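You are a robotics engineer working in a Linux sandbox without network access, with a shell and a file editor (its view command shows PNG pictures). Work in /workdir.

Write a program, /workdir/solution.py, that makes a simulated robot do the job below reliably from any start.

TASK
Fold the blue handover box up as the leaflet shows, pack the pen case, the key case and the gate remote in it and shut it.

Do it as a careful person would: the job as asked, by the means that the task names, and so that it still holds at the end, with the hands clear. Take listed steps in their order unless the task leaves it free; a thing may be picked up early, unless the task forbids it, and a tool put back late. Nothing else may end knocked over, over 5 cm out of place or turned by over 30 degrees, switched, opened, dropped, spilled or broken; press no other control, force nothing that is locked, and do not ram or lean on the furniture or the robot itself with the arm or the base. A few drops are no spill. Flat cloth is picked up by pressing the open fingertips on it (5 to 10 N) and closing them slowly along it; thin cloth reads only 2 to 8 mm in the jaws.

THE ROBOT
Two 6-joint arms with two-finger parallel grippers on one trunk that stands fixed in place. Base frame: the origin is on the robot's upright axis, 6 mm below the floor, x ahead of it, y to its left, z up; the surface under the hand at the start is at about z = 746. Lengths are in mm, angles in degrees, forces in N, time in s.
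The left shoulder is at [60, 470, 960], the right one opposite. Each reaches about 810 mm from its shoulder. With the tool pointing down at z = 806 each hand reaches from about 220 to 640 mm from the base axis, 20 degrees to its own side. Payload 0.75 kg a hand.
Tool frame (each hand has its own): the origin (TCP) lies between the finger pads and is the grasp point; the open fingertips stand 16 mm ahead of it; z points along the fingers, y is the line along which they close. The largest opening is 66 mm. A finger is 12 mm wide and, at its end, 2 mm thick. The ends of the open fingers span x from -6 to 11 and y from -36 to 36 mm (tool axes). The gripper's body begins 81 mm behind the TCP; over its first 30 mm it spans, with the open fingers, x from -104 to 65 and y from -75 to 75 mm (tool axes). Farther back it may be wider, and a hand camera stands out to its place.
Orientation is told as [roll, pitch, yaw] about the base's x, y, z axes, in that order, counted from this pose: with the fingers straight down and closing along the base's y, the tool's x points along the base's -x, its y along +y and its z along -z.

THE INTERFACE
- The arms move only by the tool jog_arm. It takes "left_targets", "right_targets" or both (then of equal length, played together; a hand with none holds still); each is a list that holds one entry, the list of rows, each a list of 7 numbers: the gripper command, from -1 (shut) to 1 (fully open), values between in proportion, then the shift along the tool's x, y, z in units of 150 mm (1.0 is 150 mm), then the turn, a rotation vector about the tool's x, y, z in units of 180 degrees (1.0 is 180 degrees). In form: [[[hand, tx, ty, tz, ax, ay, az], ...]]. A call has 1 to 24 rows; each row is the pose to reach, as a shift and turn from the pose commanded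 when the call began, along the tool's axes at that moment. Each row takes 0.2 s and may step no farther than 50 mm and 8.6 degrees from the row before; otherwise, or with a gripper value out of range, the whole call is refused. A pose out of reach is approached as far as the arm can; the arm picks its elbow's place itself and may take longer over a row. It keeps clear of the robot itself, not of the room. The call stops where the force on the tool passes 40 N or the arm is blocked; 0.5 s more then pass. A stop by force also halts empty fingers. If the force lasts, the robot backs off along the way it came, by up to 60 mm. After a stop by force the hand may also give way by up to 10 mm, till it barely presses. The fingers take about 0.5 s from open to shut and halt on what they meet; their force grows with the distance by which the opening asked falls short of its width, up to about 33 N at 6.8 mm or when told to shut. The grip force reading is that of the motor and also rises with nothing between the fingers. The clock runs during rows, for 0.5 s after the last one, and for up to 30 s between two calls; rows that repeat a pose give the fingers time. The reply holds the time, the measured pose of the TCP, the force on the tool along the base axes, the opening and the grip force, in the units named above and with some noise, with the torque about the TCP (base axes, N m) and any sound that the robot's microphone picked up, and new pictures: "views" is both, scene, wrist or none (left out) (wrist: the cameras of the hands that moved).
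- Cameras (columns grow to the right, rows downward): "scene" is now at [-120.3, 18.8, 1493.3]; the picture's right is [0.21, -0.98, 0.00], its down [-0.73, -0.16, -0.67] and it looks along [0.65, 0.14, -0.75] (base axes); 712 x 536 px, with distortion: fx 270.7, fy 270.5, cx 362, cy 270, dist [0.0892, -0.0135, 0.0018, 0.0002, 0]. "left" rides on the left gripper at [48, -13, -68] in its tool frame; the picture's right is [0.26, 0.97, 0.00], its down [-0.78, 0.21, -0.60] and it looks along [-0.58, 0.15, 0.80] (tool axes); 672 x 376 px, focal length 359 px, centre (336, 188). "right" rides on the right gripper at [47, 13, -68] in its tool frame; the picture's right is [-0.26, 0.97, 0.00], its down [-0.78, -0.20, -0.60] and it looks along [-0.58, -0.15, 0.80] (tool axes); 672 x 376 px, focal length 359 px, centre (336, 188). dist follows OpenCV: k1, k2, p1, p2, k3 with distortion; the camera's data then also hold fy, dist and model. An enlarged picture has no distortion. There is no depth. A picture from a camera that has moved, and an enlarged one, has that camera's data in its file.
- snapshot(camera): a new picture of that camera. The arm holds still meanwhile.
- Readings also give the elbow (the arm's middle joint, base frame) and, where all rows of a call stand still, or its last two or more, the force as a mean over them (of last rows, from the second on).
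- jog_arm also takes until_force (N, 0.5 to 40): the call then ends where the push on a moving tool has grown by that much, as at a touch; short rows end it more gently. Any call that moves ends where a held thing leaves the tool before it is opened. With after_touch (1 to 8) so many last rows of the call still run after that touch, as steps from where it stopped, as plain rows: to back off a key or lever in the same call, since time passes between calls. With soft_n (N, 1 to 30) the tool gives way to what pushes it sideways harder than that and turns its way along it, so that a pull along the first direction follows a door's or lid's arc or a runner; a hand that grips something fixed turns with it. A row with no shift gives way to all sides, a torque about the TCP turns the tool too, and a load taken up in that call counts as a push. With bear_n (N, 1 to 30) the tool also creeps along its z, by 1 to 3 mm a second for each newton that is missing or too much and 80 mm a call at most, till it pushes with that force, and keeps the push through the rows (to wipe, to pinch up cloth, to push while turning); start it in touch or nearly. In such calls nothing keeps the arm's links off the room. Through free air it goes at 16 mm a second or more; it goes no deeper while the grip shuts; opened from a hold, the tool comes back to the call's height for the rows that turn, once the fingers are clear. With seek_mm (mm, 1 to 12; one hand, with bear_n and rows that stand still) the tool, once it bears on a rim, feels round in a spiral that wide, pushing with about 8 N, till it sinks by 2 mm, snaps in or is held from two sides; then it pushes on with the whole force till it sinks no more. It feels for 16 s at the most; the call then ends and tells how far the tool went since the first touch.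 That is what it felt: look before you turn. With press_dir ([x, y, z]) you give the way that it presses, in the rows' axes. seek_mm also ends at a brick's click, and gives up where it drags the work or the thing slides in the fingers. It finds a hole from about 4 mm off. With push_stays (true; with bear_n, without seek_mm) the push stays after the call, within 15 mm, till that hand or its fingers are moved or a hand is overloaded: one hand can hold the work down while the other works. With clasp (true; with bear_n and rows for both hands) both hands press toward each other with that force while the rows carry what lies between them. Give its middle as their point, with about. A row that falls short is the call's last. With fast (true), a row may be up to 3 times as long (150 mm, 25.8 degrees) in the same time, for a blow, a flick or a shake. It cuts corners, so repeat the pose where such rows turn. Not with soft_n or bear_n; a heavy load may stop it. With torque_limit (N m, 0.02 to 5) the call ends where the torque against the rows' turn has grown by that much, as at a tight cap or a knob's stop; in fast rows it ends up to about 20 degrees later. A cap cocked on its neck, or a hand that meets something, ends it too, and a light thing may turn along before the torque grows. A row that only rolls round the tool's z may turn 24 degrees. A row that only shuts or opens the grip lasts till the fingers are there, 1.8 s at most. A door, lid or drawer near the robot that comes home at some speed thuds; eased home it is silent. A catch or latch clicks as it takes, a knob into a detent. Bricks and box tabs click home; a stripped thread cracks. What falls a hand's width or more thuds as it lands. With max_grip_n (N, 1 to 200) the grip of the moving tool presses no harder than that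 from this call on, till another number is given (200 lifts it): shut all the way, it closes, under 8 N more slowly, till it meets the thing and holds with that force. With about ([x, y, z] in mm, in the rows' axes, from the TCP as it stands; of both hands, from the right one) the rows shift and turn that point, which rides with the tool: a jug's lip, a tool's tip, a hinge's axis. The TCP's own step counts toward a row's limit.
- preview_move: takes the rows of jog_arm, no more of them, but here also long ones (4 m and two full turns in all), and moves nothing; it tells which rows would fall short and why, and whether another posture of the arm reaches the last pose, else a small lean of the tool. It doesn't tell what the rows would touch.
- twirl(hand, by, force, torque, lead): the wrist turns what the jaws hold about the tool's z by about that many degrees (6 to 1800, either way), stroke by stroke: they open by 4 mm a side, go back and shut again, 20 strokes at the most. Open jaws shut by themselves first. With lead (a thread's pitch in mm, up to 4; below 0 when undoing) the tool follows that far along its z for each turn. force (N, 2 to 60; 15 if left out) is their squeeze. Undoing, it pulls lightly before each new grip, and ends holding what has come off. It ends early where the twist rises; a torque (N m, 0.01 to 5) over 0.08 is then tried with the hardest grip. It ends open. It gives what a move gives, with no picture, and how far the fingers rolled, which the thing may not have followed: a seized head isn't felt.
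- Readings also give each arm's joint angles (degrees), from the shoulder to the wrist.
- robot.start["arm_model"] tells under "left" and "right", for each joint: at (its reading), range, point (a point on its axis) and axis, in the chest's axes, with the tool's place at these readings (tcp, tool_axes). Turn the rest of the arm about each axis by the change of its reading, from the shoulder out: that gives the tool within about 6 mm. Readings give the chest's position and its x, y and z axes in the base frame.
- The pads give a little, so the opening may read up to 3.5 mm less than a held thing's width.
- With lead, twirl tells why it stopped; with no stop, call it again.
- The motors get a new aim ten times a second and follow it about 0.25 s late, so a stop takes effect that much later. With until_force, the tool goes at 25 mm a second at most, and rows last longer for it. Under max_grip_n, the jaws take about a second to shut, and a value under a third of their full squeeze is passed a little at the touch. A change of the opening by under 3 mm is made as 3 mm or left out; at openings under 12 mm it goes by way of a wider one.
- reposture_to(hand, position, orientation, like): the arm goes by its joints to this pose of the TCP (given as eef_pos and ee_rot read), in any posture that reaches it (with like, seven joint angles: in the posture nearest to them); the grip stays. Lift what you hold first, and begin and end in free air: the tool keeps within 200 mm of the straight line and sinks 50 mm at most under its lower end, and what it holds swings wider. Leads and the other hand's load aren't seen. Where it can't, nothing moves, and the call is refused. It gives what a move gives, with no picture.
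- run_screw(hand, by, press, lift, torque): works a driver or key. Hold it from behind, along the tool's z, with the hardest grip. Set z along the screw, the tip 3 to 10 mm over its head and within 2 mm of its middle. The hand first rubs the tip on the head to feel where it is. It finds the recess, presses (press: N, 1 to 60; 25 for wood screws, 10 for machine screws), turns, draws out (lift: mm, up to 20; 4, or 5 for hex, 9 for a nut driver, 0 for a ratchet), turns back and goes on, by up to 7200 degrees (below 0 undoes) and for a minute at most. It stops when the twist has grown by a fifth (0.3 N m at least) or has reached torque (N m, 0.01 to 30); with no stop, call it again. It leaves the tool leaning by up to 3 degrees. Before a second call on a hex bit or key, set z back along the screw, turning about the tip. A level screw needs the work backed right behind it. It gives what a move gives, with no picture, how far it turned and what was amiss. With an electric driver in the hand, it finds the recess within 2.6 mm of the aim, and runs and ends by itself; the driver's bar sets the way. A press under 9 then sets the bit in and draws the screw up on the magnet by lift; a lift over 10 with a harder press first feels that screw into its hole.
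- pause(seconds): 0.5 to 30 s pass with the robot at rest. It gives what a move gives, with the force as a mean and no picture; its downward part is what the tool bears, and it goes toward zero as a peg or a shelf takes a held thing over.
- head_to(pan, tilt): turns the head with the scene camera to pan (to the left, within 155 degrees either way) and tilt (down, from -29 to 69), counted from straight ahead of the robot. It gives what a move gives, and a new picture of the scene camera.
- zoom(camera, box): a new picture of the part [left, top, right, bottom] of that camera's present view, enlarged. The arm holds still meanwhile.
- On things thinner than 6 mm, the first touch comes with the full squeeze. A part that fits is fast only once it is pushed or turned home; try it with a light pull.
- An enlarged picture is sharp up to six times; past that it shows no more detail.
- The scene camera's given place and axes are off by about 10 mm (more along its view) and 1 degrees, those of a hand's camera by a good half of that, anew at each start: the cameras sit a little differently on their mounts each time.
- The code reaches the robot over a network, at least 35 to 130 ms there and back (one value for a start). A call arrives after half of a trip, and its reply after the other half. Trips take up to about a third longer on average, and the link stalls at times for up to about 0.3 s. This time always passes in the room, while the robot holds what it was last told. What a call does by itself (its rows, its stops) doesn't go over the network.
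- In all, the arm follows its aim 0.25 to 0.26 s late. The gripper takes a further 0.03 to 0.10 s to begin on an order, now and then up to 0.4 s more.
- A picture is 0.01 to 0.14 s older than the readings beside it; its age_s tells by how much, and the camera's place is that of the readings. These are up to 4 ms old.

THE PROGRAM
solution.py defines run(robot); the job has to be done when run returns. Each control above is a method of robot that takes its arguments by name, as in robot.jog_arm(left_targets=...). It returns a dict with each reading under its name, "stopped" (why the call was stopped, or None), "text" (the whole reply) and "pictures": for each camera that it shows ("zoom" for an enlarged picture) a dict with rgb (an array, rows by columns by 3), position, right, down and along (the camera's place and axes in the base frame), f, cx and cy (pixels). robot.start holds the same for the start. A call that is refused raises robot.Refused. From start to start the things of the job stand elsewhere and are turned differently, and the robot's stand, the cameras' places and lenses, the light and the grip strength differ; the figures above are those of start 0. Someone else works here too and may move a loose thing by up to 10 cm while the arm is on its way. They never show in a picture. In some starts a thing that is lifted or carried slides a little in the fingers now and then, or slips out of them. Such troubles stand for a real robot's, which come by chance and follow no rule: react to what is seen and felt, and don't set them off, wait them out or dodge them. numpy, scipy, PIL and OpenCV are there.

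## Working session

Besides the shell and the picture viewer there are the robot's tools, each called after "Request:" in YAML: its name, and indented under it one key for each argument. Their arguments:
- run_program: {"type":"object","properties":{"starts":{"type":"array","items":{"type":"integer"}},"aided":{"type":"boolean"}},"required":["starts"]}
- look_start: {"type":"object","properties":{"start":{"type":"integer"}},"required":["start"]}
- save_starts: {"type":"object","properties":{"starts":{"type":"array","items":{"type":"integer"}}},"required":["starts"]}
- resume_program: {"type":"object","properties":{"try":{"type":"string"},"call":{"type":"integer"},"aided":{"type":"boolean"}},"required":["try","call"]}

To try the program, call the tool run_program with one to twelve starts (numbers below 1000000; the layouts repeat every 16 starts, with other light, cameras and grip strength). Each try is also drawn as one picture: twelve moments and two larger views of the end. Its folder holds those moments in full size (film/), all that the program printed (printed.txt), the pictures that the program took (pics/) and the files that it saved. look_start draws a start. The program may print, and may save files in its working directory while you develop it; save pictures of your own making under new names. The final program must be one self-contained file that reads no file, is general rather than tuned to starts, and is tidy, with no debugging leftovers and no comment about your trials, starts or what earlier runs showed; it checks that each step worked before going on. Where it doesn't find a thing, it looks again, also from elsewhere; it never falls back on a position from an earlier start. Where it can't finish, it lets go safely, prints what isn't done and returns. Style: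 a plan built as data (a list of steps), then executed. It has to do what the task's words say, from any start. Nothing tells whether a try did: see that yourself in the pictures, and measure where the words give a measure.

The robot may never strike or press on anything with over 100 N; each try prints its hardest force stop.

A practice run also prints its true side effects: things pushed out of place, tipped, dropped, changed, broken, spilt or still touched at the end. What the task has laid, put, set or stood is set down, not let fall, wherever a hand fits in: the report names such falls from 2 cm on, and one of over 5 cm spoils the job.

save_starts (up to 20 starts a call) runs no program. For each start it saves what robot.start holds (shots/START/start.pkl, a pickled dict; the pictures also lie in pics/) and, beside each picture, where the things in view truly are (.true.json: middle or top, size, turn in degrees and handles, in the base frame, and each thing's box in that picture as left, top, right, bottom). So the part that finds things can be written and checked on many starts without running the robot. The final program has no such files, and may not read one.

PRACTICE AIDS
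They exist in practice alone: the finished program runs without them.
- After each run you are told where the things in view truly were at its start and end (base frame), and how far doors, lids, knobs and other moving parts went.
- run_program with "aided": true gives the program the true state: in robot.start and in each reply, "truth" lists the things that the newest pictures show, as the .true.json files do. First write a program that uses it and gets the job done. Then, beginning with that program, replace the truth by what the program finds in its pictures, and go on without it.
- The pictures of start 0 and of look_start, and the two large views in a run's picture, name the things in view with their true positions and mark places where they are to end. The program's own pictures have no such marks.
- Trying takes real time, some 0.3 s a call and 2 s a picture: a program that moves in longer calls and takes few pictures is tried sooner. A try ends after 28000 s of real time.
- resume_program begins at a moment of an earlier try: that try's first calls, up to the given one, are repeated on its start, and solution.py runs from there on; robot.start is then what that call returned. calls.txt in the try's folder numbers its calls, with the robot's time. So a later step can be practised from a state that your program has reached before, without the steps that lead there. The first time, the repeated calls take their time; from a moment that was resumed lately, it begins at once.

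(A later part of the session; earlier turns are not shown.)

```bash
cd /workdir && ls runs/065_start0 runs/040_start0; for r in 040 042 064 065 068; do echo "## $r"; f=$(ls runs/${r}_start0/*.py 2>/dev/null | head -1); [ -n "$f" ] && awk '/^@experiment/{p=1} p' $f; cut -c1-200 runs/${r}_start0/log.txt | tail -32; done
```

```text
runs/040_start0:
calls.txt
film
film.png
log.txt
my
pics
printed.txt
servo.pkl
solution.py
state_sides.pkl

runs/065_start0:
calls.txt
film
film.png
log.txt
pics
printed.txt
servo.pkl
solution.py
state_q.pkl
state_r.pkl
## 040
@experiment
def run(robot):
  cell=load(robot,'036_start0/state_moved.pkl');a,b=cell.left,cell.right;arm=a
  for name,al in ((('side',1),0),(('side',-1),0)):
    for k in range(7):
      sync(cell);rest=cell.box.folds[name]
      stance=Stance(crease_frame(cell.box,name,al),0,-name[1])
      if rest>32:break
      pinch_up(cell,arm,stance,SIDE_H,rest)
    else: return
    crease_over(cell,arm,stance,SIDE_H,rest,48)
    sync(cell);note(cell,'done',arm,0,'s')
  cell.park(arm);sync(cell);note(cell,'sides',arm,0,'sl')
  save(cell,'sides')
  TXT 112 stopped in row 2 (left hand): the force on the tool passed its limit at 54 N (the readings are from after the stop); the commanded pose is now the measured one
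[113] sync box[396, 274, 748],-1,t0 L=5.2 R=80.0 RF=-1.2 LB=0.5 RB~-1.2
[119 278s] pressed -1.8 aim [-88.7  -0.    1.5] tip [-89.6   1.4   2. ] F [-3.3  4.  36. ] w 63.7 0.0 box[398, 274, 748],-1,t0 L=5.2 R=80.0 RF=-1.2 LB=0.5 RB~-1.2
  TXT 120 stopped in row 7 (left hand): the force on the tool passed its limit at 59 N (the readings are from after the stop); the commanded pose is now the measured one
[120 281s] pinched -1.8 aim [-90.3   0.9   2.2] tip [-90.3   0.9   2.2] F [-1.3  0.5  6. ] w 55.1 0.1 box[398, 274, 748],-1,t0 L=5.3 R=79.9 RF=-1.2 LB=0.5 RB~-1.2
[121 286s] rolled 23.8 aim [-92.1   0.    4.2] tip [-90.5  -0.2   3. ] F [-8.8  0.2 18.9] w 48.2 5.0 box[399, 273, 748],-1,t0 L=30.7 R=79.9 RF=-1.2 LB=0.5 RB=-1.2
[122 291s] held 24.0 aim [-92.1   0.    4.2] tip [-90.    0.    2.9] F [-8.2  1.  17.5] w 48.2 5.5 box[400, 273, 748],-2,t0 L=30.8 R=79.9 RF=-1.2 LB=0.5 RB=-1.2
[124] sync box[405, 273, 748],-1,t0 L=14.2 R=79.9 RF=-1.2 LB=0.5 RB~-1.2
[128 300s] pressed 0.0 aim [-89.7  -0.    1.5] tip [-89.4   0.9   2.1] F [-0.3  0.4 23.8] w 59.7 0.0 box[405, 273, 748],-1,t0 L=14.2 R=79.9 RF=-1.2 LB=0.5 RB~-1.2
[129 302s] pinched 0.3 aim [-89.   -0.    2.1] tip [-91.2   1.2   2.1] F [-5.8  3.3 33.7] w 53.1 12.8 box[403, 273, 748],-1,t0 L=14.4 R=79.9 RF=-1.2 LB=0.5 RB~-1.2
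[130 306s] rolled 43.1 aim [-91.2   0.    5.5] tip [-93.7  -0.2   3.6] F [-11.3  -0.5  22.3] w 46.9 10.0 box[404, 273, 748],-1,t0 L=57.4 R=79.8 RF=-1.1 LB=0.5 RB=-1.2
[131 310s] held 43.1 aim [-91.2   0.    5.5] tip [-93.6  -0.2   3.6] F [-8.2 -1.8 20.9] w 46.9 10.2 box[405, 273, 748],-1,t0 L=57.5 R=79.8 RF=-1.1 LB=0.5 RB=-1.2
[133] sync box[409, 273, 748],-1,t0 L=22.9 R=79.7 RF=-1.1 LB=0.5 RB~-1.2
[136 319s] pressed -0.2 aim [-88.8  -0.    1.5] tip [-86.1  -1.3   2.2] F [ 0.7 -1.6 21.6] w 58.4 0.1 box[409, 273, 748],0,t0 L=22.9 R=79.7 RF=-1.1 LB=0.5 RB~-1.2
[137 321s] pinched 0.4 aim [-88.   -0.    2.2] tip [-87.9  -0.8   2.1] F [-4.1  2.7 31.7] w 52.1 12.4 box[407, 273, 748],-1,t0 L=23.3 R=79.7 RF=-1.1 LB=0.5 RB=-1.2
[138 325s] rolled 42.8 aim [-92.3   0.    6.6] tip [-92.6  -1.4   3.7] F [-9.9 -3.3 19.3] w 42.9 8.3 box[409, 274, 748],-1,t0 L=67.7 R=79.7 RF=-1.1 LB=0.5 RB=-1.2
[139 328s] held 42.9 aim [-92.4   0.    6.7] tip [-92.4  -1.2   3.8] F [-10.2  -0.8  18.7] w 42.6 8.0 box[409, 274, 748],-1,t0 L=67.8 R=79.7 RF=-1.1 LB=0.5 RB=-1.2
[141] sync box[415, 274, 748],0,t0 L=29.1 R=79.6 RF=-1.1 LB=0.5 RB~-1.2
[143 338s] pressed -0.2 aim [-88.7  -0.    1.5] tip [-86.   -1.5   2.3] F [-1.7  0.4 20.1] w 55.8 0.1 box[416, 274, 748],0,t0 L=29.1 R=79.6 RF=-1.1 LB=0.5 RB~-1.2
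[144 340s] pinched 0.3 aim [-91.1  -0.    2.3] tip [-88.8  -0.9   2.2] F [-0.4  1.3 27.4] w 42.9 4.5 box[413, 274, 748],0,t0 L=41.5 R=79.6 RF=-1.1 LB=0.5 RB=-1.2
[145 343s] rolled 42.1 aim [-91.3   0.    5.6] tip [-88.4  -1.4   3.5] F [-6.4 -2.8 18.5] w 36.6 0.0 box[413, 274, 748],0,t0 L=88.9 R=79.6 RF=-1.1 LB=0.5 RB=-1.2
[146 347s] held 42.2 aim [-91.3   0.    5.6] tip [-88.3  -1.3   3.5] F [-6.4 -1.9 18.5] w 36.6 0.1 box[413, 275, 748],0,t0 L=88.9 R=79.6 RF=-1.1 LB=0.5 RB=-1.2
[148] sync box[420, 274, 748],0,t0 L=49.1 R=79.5 RF=-1.1 LB=0.5 RB~-1.2
[151 357s] pressed -0.2 aim [-89.2  -0.    1.5] tip [-87.3  -0.5   2.2] F [-0.4 -0.3 20.6] w 47.9 0.1 box[420, 274, 748],0,t0 L=49.1 R=79.5 RF=-1.1 LB=0.5 RB=-1.2
  TXT 152 stopped in row 17 (left hand): the force on the tool passed its limit at 40 N (the readings are from after the stop); the commanded pose is now the measured one
[152 361s] shut aim [-94.3   0.2   2.3] tip [-94.3   0.2   2.3] F [-0.8  1.5  6.9] w 2.0 32.8 box[418, 274, 748],0,t0 L=89.1 R=79.4 RF=-1.1 LB=0.5 RB=-1.2
[154 374s] over 45.3 aim [-88.1   0.    2.5] tip [-79.7   0.    4.7] F [ 0.3 -0.2  7.9] w 2.6 32.9 box[431, 275, 749],0,t0 L=127.7 R=79.0 RF=-1.0 LB=0.5 RB=-1.1
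[158] sync box[428, 274, 748],1,t0 L=74.4 R=78.9 RF=-1.0 LB=0.5 RB=-1.1
[159 383s] done aim [-107.1    1.8   73.5] tip [-103.6    0.    77. ] F [ 0.6  0.1 -3.4] w 28.4 0.0 box[428, 274, 748],1,t0 L=74.4 R=78.9 RF=-1.0 LB=0.5 RB=-1.1
[162] sync box[428, 274, 748],1,t0 L=74.4 R~78.9 RF~-1.0 LB=0.5 RB=-1.1 RW=0.4
[163 389s] sides aim [-113.8  270.7  299.3] tip [-114.9  270.9  301.3] F [3.2 0.2 1.1] w 66.0 0.1 box[428, 274, 748],1,t0 L=74.4 R~78.9 RF~-1.0 LB=0.5 RB=-1.1 RW=0.4
SAVED sides at call 163
## 042
@experiment
def run(robot):
  cell=load(robot,'040_start0/state_sides.pkl');a,b=cell.left,cell.right;arm=a
  sync(cell);name=('side',-1)
  st=Stance(crease_frame(cell.box,name,0),0,1)
  crease_over(cell,arm,st,SIDE_H,cell.box.folds[name],49)
  for name in (('back ear',-1),('front ear',-1),('front ear',1),('back ear',1)):
    for k in range(4):
      sync(cell)
      if cell.box.folds[name]>76:break
      t=time.time();sweep_ear(cell,arm,name)
    note(cell,'done',arm,0,'s')
  cell.park(arm);sync(cell);note(cell,'ears',arm,0,'sl')
  save(cell,'ears')
[221 544s] pressed 4.3 aim [-55.1 -75.8   1.7] tip [-54.3 -75.7   2.5] F [-2.5  1.4 20.6] w 63.7 0.1 box[428, 261, 748],0,t0 L=75.3 R=78.3 LF=-0.4 RF=-0.9 LB=77.4 RB=-1.0 RW~0.4
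[224 562s] swept aim [-54.  -75.4   2.6] tip [-55.7 -78.    2.6] F [ 0.6 -2.4 14.2] w 3.3 1.6 box[426, 261, 748],1,t0 L=87.2 R=78.3 LF=85.0 RF=-0.9 LB=77.4 RB=-1.0 RW~0.4
[227] sync box[429, 265, 748],1,t0 L=79.8 R=78.3 LF=48.6 RF=-0.9 LB=77.3 RB=-1.0 RW~0.4
ear plan 69.6 [140, 40, 1] 8.352142418478884
[232 580s] pressed 4.1 aim [-68.3 -45.    1.6] tip [-66.1 -42.9   2.3] F [-0.8  2.1 27. ] w 65.7 0.1 box[429, 265, 748],1,t0 L=79.8 R=78.3 LF=48.6 RF=-0.9 LB=77.3 RB=-1.0 RW~0.4
[234 593s] swept aim [-68.3 -44.9   2.4] tip [-65.7 -45.    2.3] F [ 4.9 -3.1 16.5] w 3.0 2.5 box[429, 263, 748],1,t0 L=79.0 R=78.3 LF=137.4 RF=-0.9 LB=77.3 RB=-1.0 RW~0.4
[237] sync box[427, 266, 748],1,t0 L=78.8 R=78.3 LF=81.1 RF=-0.9 LB=77.2 RB=-1.0 RW~0.4
[238 598s] done aim [-67.9 -72.1  69.2] tip [-65.5 -70.5  65.5] F [ 1.5 -0.3 -4.1] w 51.8 0.0 box[427, 266, 748],1,t0 L=78.8 R=78.3 LF=81.1 RF=-0.9 LB=77.2 RB=-1.0 RW~0.4
[239] sync box[427, 266, 748],1,t0 L=78.8 R=78.3 LF=81.1 RF=-0.9 LB=77.2 RB=-1.0 RW~0.4
ear plan 20.1 [100, 40, 1] 7.289061521265674
[244 612s] pressed 3.7 aim [ 54.6 -68.6   1.6] tip [ 53.8 -66.4   2.3] F [-5.7  2.8 25.1] w 66.0 0.6 box[427, 266, 748],1,t0 L=78.8 R=78.3 LF=81.1 RF=-0.9 LB=77.2 RB=-1.0 RW=0.4
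[247 630s] swept aim [ 54.6 -68.6   2.4] tip [ 54.4 -69.5   2.5] F [-2.7  1.4 20. ] w 3.0 2.1 box[427, 266, 748],1,t0 L=78.8 R=85.8 LF=81.0 RF=97.5 LB=77.2 RB=-1.0 RW~0.4
[250] sync box[426, 270, 748],1,t0 L=78.8 R=79.8 LF=80.9 RF=56.5 LB=77.2 RB=-1.0 RW=0.4
ear plan 70.5 [140, 45, 1] 10.863998118704009
[255 647s] pressed 4.0 aim [ 65.1 -41.2   1.6] tip [ 65.3 -39.8   2.3] F [-3.7  2.3 21.8] w 65.7 0.0 box[426, 270, 748],1,t0 L=78.8 R=79.8 LF=80.9 RF=56.5 LB=77.2 RB=-1.0 RW=0.4
[257 660s] swept aim [ 65.2 -40.9   2.4] tip [ 64.6 -42.3   2.5] F [-7.1  2.4 21.9] w 3.3 0.1 box[427, 267, 748],1,t0 L=78.8 R=79.3 LF=80.9 RF=136.9 LB=77.2 RB=-1.0 RW=0.4
[260] sync box[428, 271, 748],1,t0 L=78.8 R=79.1 LF=80.9 RF=80.8 LB=77.2 RB=-1.0 RW=0.4
[261 666s] done aim [ 64.4 -68.3  69.3] tip [ 65.8 -68.   65.1] F [ 1.6 -0.4 -4.4] w 51.8 0.1 box[428, 271, 748],1,t0 L=78.8 R=79.1 LF=80.9 RF=80.8 LB=77.2 RB=-1.0 RW=0.4
[262] sync box[428, 271, 748],1,t0 L=78.8 R=79.1 LF=80.9 RF=80.8 LB=77.2 RB=-1.0 RW=0.4
ear plan 20.0 [90, 40, -1] 7.279217207891886
[267 679s] pressed 4.3 aim [54.3 75.6  1.6] tip [55.1 76.7  2.3] F [-0.6 -0.2 24. ] w 65.3 0.2 box[428, 271, 748],1,t0 L=78.8 R=79.1 LF=80.9 RF=80.8 LB=77.2 RB=-1.0 RW=0.4
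  TXT 268 stopped in row 19 (left hand): the held thing left the tool; the commanded pose is now the measured one
[269 693s] swept aim [54.8 76.   2.4] tip [54.9 76.   2.4] F [-0.9  0.2  4.1] w 3.0 2.1 box[431, 273, 748],1,t0 L=78.8 R=88.3 LF=80.8 RF=80.7 LB=77.1 RB=89.2 RW=0.4
[272] sync box[429, 269, 748],1,t0 L=78.8 R=80.4 LF=80.8 RF=80.6 LB=77.1 RB=51.5 RW=0.4
ear plan 72.5 [140, 40, -1] 10.568591275083092
[276 710s] pressed 4.3 aim [68.4 45.2  1.6] tip [69.  45.3  2.5] F [-1.8 -0.6 22.4] w 65.3 0.0 box[429, 269, 748],1,t0 L=78.8 R=80.4 LF=80.8 RF=80.6 LB=77.1 RB=51.5 RW=0.4
[278 723s] swept aim [68.4 44.8  2.7] tip [67.5 46.4  2.3] F [-6.9  1.8 20.7] w 3.3 0.0 box[429, 273, 748],1,t0 L=78.8 R=77.2 LF=80.8 RF=80.5 LB=77.1 RB=137.3 RW=0.4
[281] sync box[432, 268, 748],1,t0 L=78.7 R=76.1 LF=80.7 RF=80.5 LB=77.1 RB=81.1 RW=0.4
[282 729s] done aim [66.5 71.6 69.5] tip [66.8 70.3 68. ] F [ 0.3  0.4 -3. ] w 52.1 0.1 box[432, 268, 748],1,t0 L=78.7 R=76.1 LF=80.7 RF=80.5 LB=77.1 RB=81.1 RW=0.4
[284] sync box[432, 268, 748],1,t0 L=78.7 R~76.1 LF~80.7 RF~80.5 LB=77.1 RB=81.1 RW=0.4
[285 734s] ears aim [-118.9  275.9  299.3] tip [-118.8  276.4  300.3] F [4.2 0.7 2.2] w 64.7 0.2 box[432, 268, 748],1,t0 L=78.7 R~76.1 LF~80.7 RF~80.5 LB=77.1 RB=81.1 RW=0.4
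SAVED ears at call 285
## 064
@experiment
def run(robot):
  cell=load(robot,'060_start0/state_f.pkl');a,b=cell.left,cell.right;robot.tr()
  arm=b
  arm.hold(2);fti(cell,'hold',arm)
  T=arm.tool;P=arm.tip(0);ax=T[:3,1]
  for p in(8,14,20):
    arm.follow([Goal(about(P,ax,d)@T,0,-Z*p) for d in(0,8,-8,8,-8,0)]);fti(cell,f'wig{p}',arm)
  for g in(16,12):
    arm.follow([Goal(T,16)]*3,max_grip_n=200);fti(cell,'open',arm)
    arm.jaws(0,8,max_grip_n=g);fti(cell,f'g{g}',arm)
    arm.follow([Goal(about(P,ax,d)@T,0,-Z*12) for d in(0,8,-8,8,-8,0)]);fti(cell,f'wig',arm)
  arm.follow([Goal(T,22)]*3,max_grip_n=200);fti(cell,'open',arm);save(cell,'p')
[370] hold F90.3 T70.8 I109.3 tab -72.8 1.3 S 88.4 E 89.5 tip [-23.8 -75.8  14.4] [-4.5 -5.3  5. ] w 8.2 24.3 []
[371] wig8 F89.9 T73.0 I107.2 tab -72.8 1.1 S 88.5 E 89.5 tip [-24.9 -76.3  12.3] [-0.8 -2.6 10.9] w 8.2 24.3 []
[372] wig14 F89.8 T75.0 I105.3 tab -72.8 0.9 S 88.6 E 89.5 tip [-26.5 -76.7   9.3] [ 0.8 -1.7  6.3] w 8.2 24.4 []
[373] wig20 F89.7 T78.1 I102.3 tab -72.8 0.5 S 88.6 E 89.5 tip [-28.5 -76.9   4.5] [ 2.9  2.5 13.4] w 8.2 24.7 []
[374] open F89.6 T78.2 I100.9 tab -71.6 0.5 S 88.6 E 89.5 tip [-26.7 -79.1   3.8] [-1.9 -2.3 -2.1] w 16.2 0.0 []
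[375] g16 F89.7 T78.5 I101.8 tab -72.7 0.5 S 88.7 E 89.5 tip [-26.7 -77.5   4.6] [-0.2 -0.2  1. ] w 8.6 19.6 []
[376] wig F89.7 T78.7 I101.7 tab -72.8 0.4 S 88.7 E 89.5 tip [-29.7 -78.8   3.7] [-0.9 -5.2  2.1] w 8.6 20.0 []
[377] open F89.6 T78.6 I100.5 tab -71.6 0.5 S 88.7 E 89.5 tip [-24.4 -76.    9.4] [ 2.4  3.8 -0.9] w 16.5 0.0 []
[378] g12 F90.0 T79.5 I100.9 tab -72.8 0.3 S 88.8 E 89.5 tip [-24.3 -78.7   9.1] [-0.2 -2.3  5.1] w 8.2 21.6 []
[379] wig F89.6 T80.1 I100.3 tab -72.8 0.3 S 88.8 E 89.5 tip [-25.7 -78.9   6.8] [-0.2 -2.5  4.5] w 8.6 21.9 []
[380] open F89.5 T79.9 I99.2 tab -71.6 0.3 S 88.7 E 89.5 tip [-24.1 -78.4   7.9] [-2.4 -5.2 -1.1] w 22.4 0.0 []
SAVED p at call 380
## 065
@experiment
def run(robot):
  cell=load(robot,'064_start0/state_p.pkl');a,b=cell.left,cell.right;robot.tr()
  arm=b
  T=arm.tool;ax=T[:3,1]
  for rep in range(2):
    U=shift(Z*20)@T;P=apply(U,TIP)
    arm.move(U,22);arm.settle(2);arm.jaws(0,4);U=arm.tool;P=arm.tip();fti(cell,'grip',arm)
    arm.follow([Goal(shift(-Z*1.2*i)@about(P,ax,d)@U,0,-Z*20) for i,d in enumerate((0,0,8,-8,8,-8,8,-8,8,-8,0))]);fti(cell,f'wig',arm)
    arm.follow([Goal(arm.tool,0)]*3);arm.jaws(22,3);fti(cell,'open',arm)
  arm.move(arm.target@shift(-Z*65));sync(cell);save(cell,'q')
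  st=Stance(crease_frame(cell.box,'front',-20),-35,1)
  arm.move(st.pose(7,62,0,0),0);arm.settle(1)
  for p in(8,16,24):
    arm.follow(st.path((7,54,0,0,p),(7,53.5,0,0,p))*3);fti(cell,f'p{p}',arm)
  arm.hold(4);fti(cell,'held',arm)
  arm.move(st.pose(7,62,0,0),0);fti(cell,'off',arm);save(cell,'r')
  TXT 385 heard: click, click
[385] grip F90.0 T80.2 I100.3 tab -72.9 0.2 S 88.8 E 89.5 tip [-24.3 -79.   25.9] [-2.4 -2.1  3.2] w 8.2 32.9 ['heard']
[387] wig F89.9 T80.2 I100.2 tab -72.8 0.3 S 88.8 E 89.5 tip [-26.3 -78.9  13.9] [-2.9 -7.8 23.8] w 8.2 33.5 []
[389] open F89.5 T79.5 I99.6 tab -71.6 0.4 S 88.8 E 89.5 tip [-26.1 -79.   14.3] [-4.9 -7.3  1.2] w 22.4 0.0 []
[393] grip F90.4 T79.6 I100.8 tab -72.8 0.3 S 88.8 E 89.5 tip [-25.3 -78.9  27.3] [ 3.2  8.3 -1. ] w 8.2 33.4 []
[395] wig F90.3 T79.9 I100.6 tab -72.9 0.2 S 88.8 E 89.5 tip [-27.3 -79.   16.4] [-1.1 -6.9 27. ] w 8.2 32.7 []
[397] open F89.5 T79.3 I99.8 tab -71.6 0.4 S 88.8 E 89.5 tip [-28.7 -78.5  18. ] [ 0.4  3.5 -3.2] w 22.4 0.1 []
[399] sync box[409, 89, 748],-3,t0 
SAVED q at call 399
[405] p8 F90.4 T79.4 I99.7 tab -71.6 0.3 S 88.8 E 89.5 tip [-18.7 -71.4  56.4] [-0.   5.3 10.9] w 0.0 26.1 []
[406] p16 F89.9 T81.1 I98.0 tab -71.6 0.2 S 88.8 E 89.5 tip [-18.5 -72.   56. ] [ 1.9  1.7 18.1] w 0.0 25.4 []
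[407] p24 F89.6 T89.9 I89.3 tab -71.6 -0.8 S 89.2 E 89.5 tip [-18.4 -72.2  55. ] [ 5.5  5.4 28.3] w 0.0 25.8 []
[408] held F89.4 T92.6 I86.6 tab -71.6 -1.1 S 89.5 E 89.5 tip [-18.4 -72.5  54.7] [ 4.4  3.2 28. ] w 0.0 25.5 []
[409] off F89.4 T92.8 I86.4 tab -71.6 -1.1 S 89.5 E 89.5 tip [-14.1 -72.4  71.3] [ 1.7  3.6 -2.6] w 0.0 25.4 []
SAVED r at call 409
## 068
@experiment
def run(robot):
  cell=load(robot,'065_start0/state_r.pkl');a,b=cell.left,cell.right;robot.tr()
  a.follow([Goal(a.tool,0,-Z*20)]*2+[Goal(a.tool,0,-Z*8)]*2+[Goal(a.tool,0)]*2);note(cell,'unload',a);a.move(shift(Z*80)@a.target,pace=5);sync(cell)
  b.move(shift(vec(-40,-120,60))@b.target,pace=20);cell.park(b)
  for s in(-1,1):
    for rep in range(2):
      if cell.box.folds['back ear',s]<89:sweep_ear(cell,a,('back ear',s),152);sync(cell)
  save(cell,'s')
  if min(cell.box.folds['back ear',s] for s in(-1,1))<86:return
  K=[(7.5+10,62,0,28,0),(7.5+10,14,0,28,0)]
  sb=pick(b,crease_frame(cell.box,'front',-10),K,(-25,-35),(1,))
  b.swing(sb.pose(*K[0][:4]),28,cell.table+90);b.settle(2);b.follow(sb.path(*K));b.jaws(0,4,max_grip_n=200);sync(cell)
  low=b.target
  save(cell,'t')
  def arc(F,r=222):return outer(-r*cos(F),max(6,r*sin(F)),-45,66)
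  def on(F,r,roll,w,p=0):return (-r*cos(F)+w/2*sin(F),r*sin(F)+w/2*cos(F),roll,w,p)
  K=[outer(-256,6,-45,66),arc(0,225),arc(5),*[arc(F) for F in range(20,91,10)]]
  K2=[K[-1],arc(75),arc(60),on(48,220,-42,50),on(42,197,-48,24),on(42,197,-48,0),on(30,197,-35,0),on(15,196,-20,0),on(0,195,0,0,5),on(0,195,0,0,12),on(0,195,46,0,10)]
  sa=pick(a,crease_frame(cell.box,'back',0),K+K2,(0,10,-10,20,-20))
  a.swing(sa.pose(*K[0][:4]),66,cell.table+100);a.settle(2)
  b.move(shift(Z*20)@about(b.tip(),cell.box.T[:3,0],2)@low,pace=5,turn=1);note(cell,'lifted',b)
  a.follow(sa.path(*K[:3]));note(cell,'under',a,-sa.inner)
  b.follow([Goal(low,0,-Z*12)],pace=4,turn=1);note(cell,'lowered',b)
  for k in(2,5,8):
    a.follow(sa.path(*K[k:k+4])[::2]);note(cell,f'arc{k}',a,-sa.inner)
    if robot.folds['lid']>20:return
  save(cell,'u')
  for i,(k0,k1) in enumerate(zip(K2,K2[1:])):
    a.follow(sa.path(k0,k1),max_grip_n=200)
    if i>0:note(cell,f'k{np.round(k1[:4])}',a,sa.inner)
  a.hold(12);note(cell,'held',a,sa.inner,'sl')
  a.follow(sa.path(K2[-1],(-195,0,0,5,3),(-195,0,-3,23,0),(-188,12,-3,27,0),(-175,110,-3,40,0)));sync(cell);save(cell,'v')
[410 1002s] unload tip [ 3.6 15.2  4.5] F [-3.   2.6  0.6] w 0.0 26.4 box[407, 84, 748],-3,t0 
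[412] sync box[407, 84, 748],-3,t0 
ear plan 90.9 [152, 50, -1] 7.55166585716016
[418 1025s] pressed 4.0 tip [-71.3  30.7   2.3] F [ 0.6 -0.3 20.5] w 65.3 0.0 box[407, 84, 748],-3,t0 
[420 1038s] swept tip [-66.3  34.    2.3] F [ 4.2 -3.2 13.5] w 3.0 1.8 box[398, 81, 748],-10,t0 LB=144.5
  TXT 421 stopped in row 1 (left hand): the held thing left the tool; the commanded pose is now the measured one
[424] sync box[394, 81, 748],-10,t0 LB=86.0
ear plan 86.0 [152, 50, -1] 8.423960828988497
[429 1057s] pressed 4.1 tip [-71.2  31.3   2.2] F [ 0.2 -0.2 19.8] w 65.7 0.0 box[394, 81, 748],-10,t0 
[431 1070s] swept tip [-70.3  30.8   2.9] F [ 2.9 -0.8 14.9] w 5.0 10.7 box[368, 62, 750],-30,t1 LB=144.3
[434] sync box[360, 59, 748],-31,t0 LB=86.0
ear plan 87.4 [142, 50, -1] 7.863638584136053
[440 1088s] pressed 4.4 tip [62.6 36.5  2.5] F [-4.3 -0.2 21.6] w 65.7 0.1 box[360, 58, 748],-31,t0 
[442 1102s] swept tip [60.5 32.5  2.6] F [-5.6  0.9 17.7] w 3.3 0.2 box[363, 51, 748],-25,t0 RB=138.4
[445] sync box[364, 48, 748],-25,t0 RB=82.3
ear plan 89.3 [152, 50, 1] 8.226734575027633
[451 1126s] pressed 4.5 tip [69.9 32.4  2.5] F [ 1.9 -1.  24.6] w 63.7 0.1 box[364, 48, 748],-26,t0 
[453 1139s] swept tip [68.7 28.6  2.6] F [-3.6  2.  19. ] w 3.3 1.1 box[368, 38, 748],-19,t0 RB=144.8
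[456] sync box[369, 38, 748],-19,t0 RB=86.4
SAVED s at call 456
```

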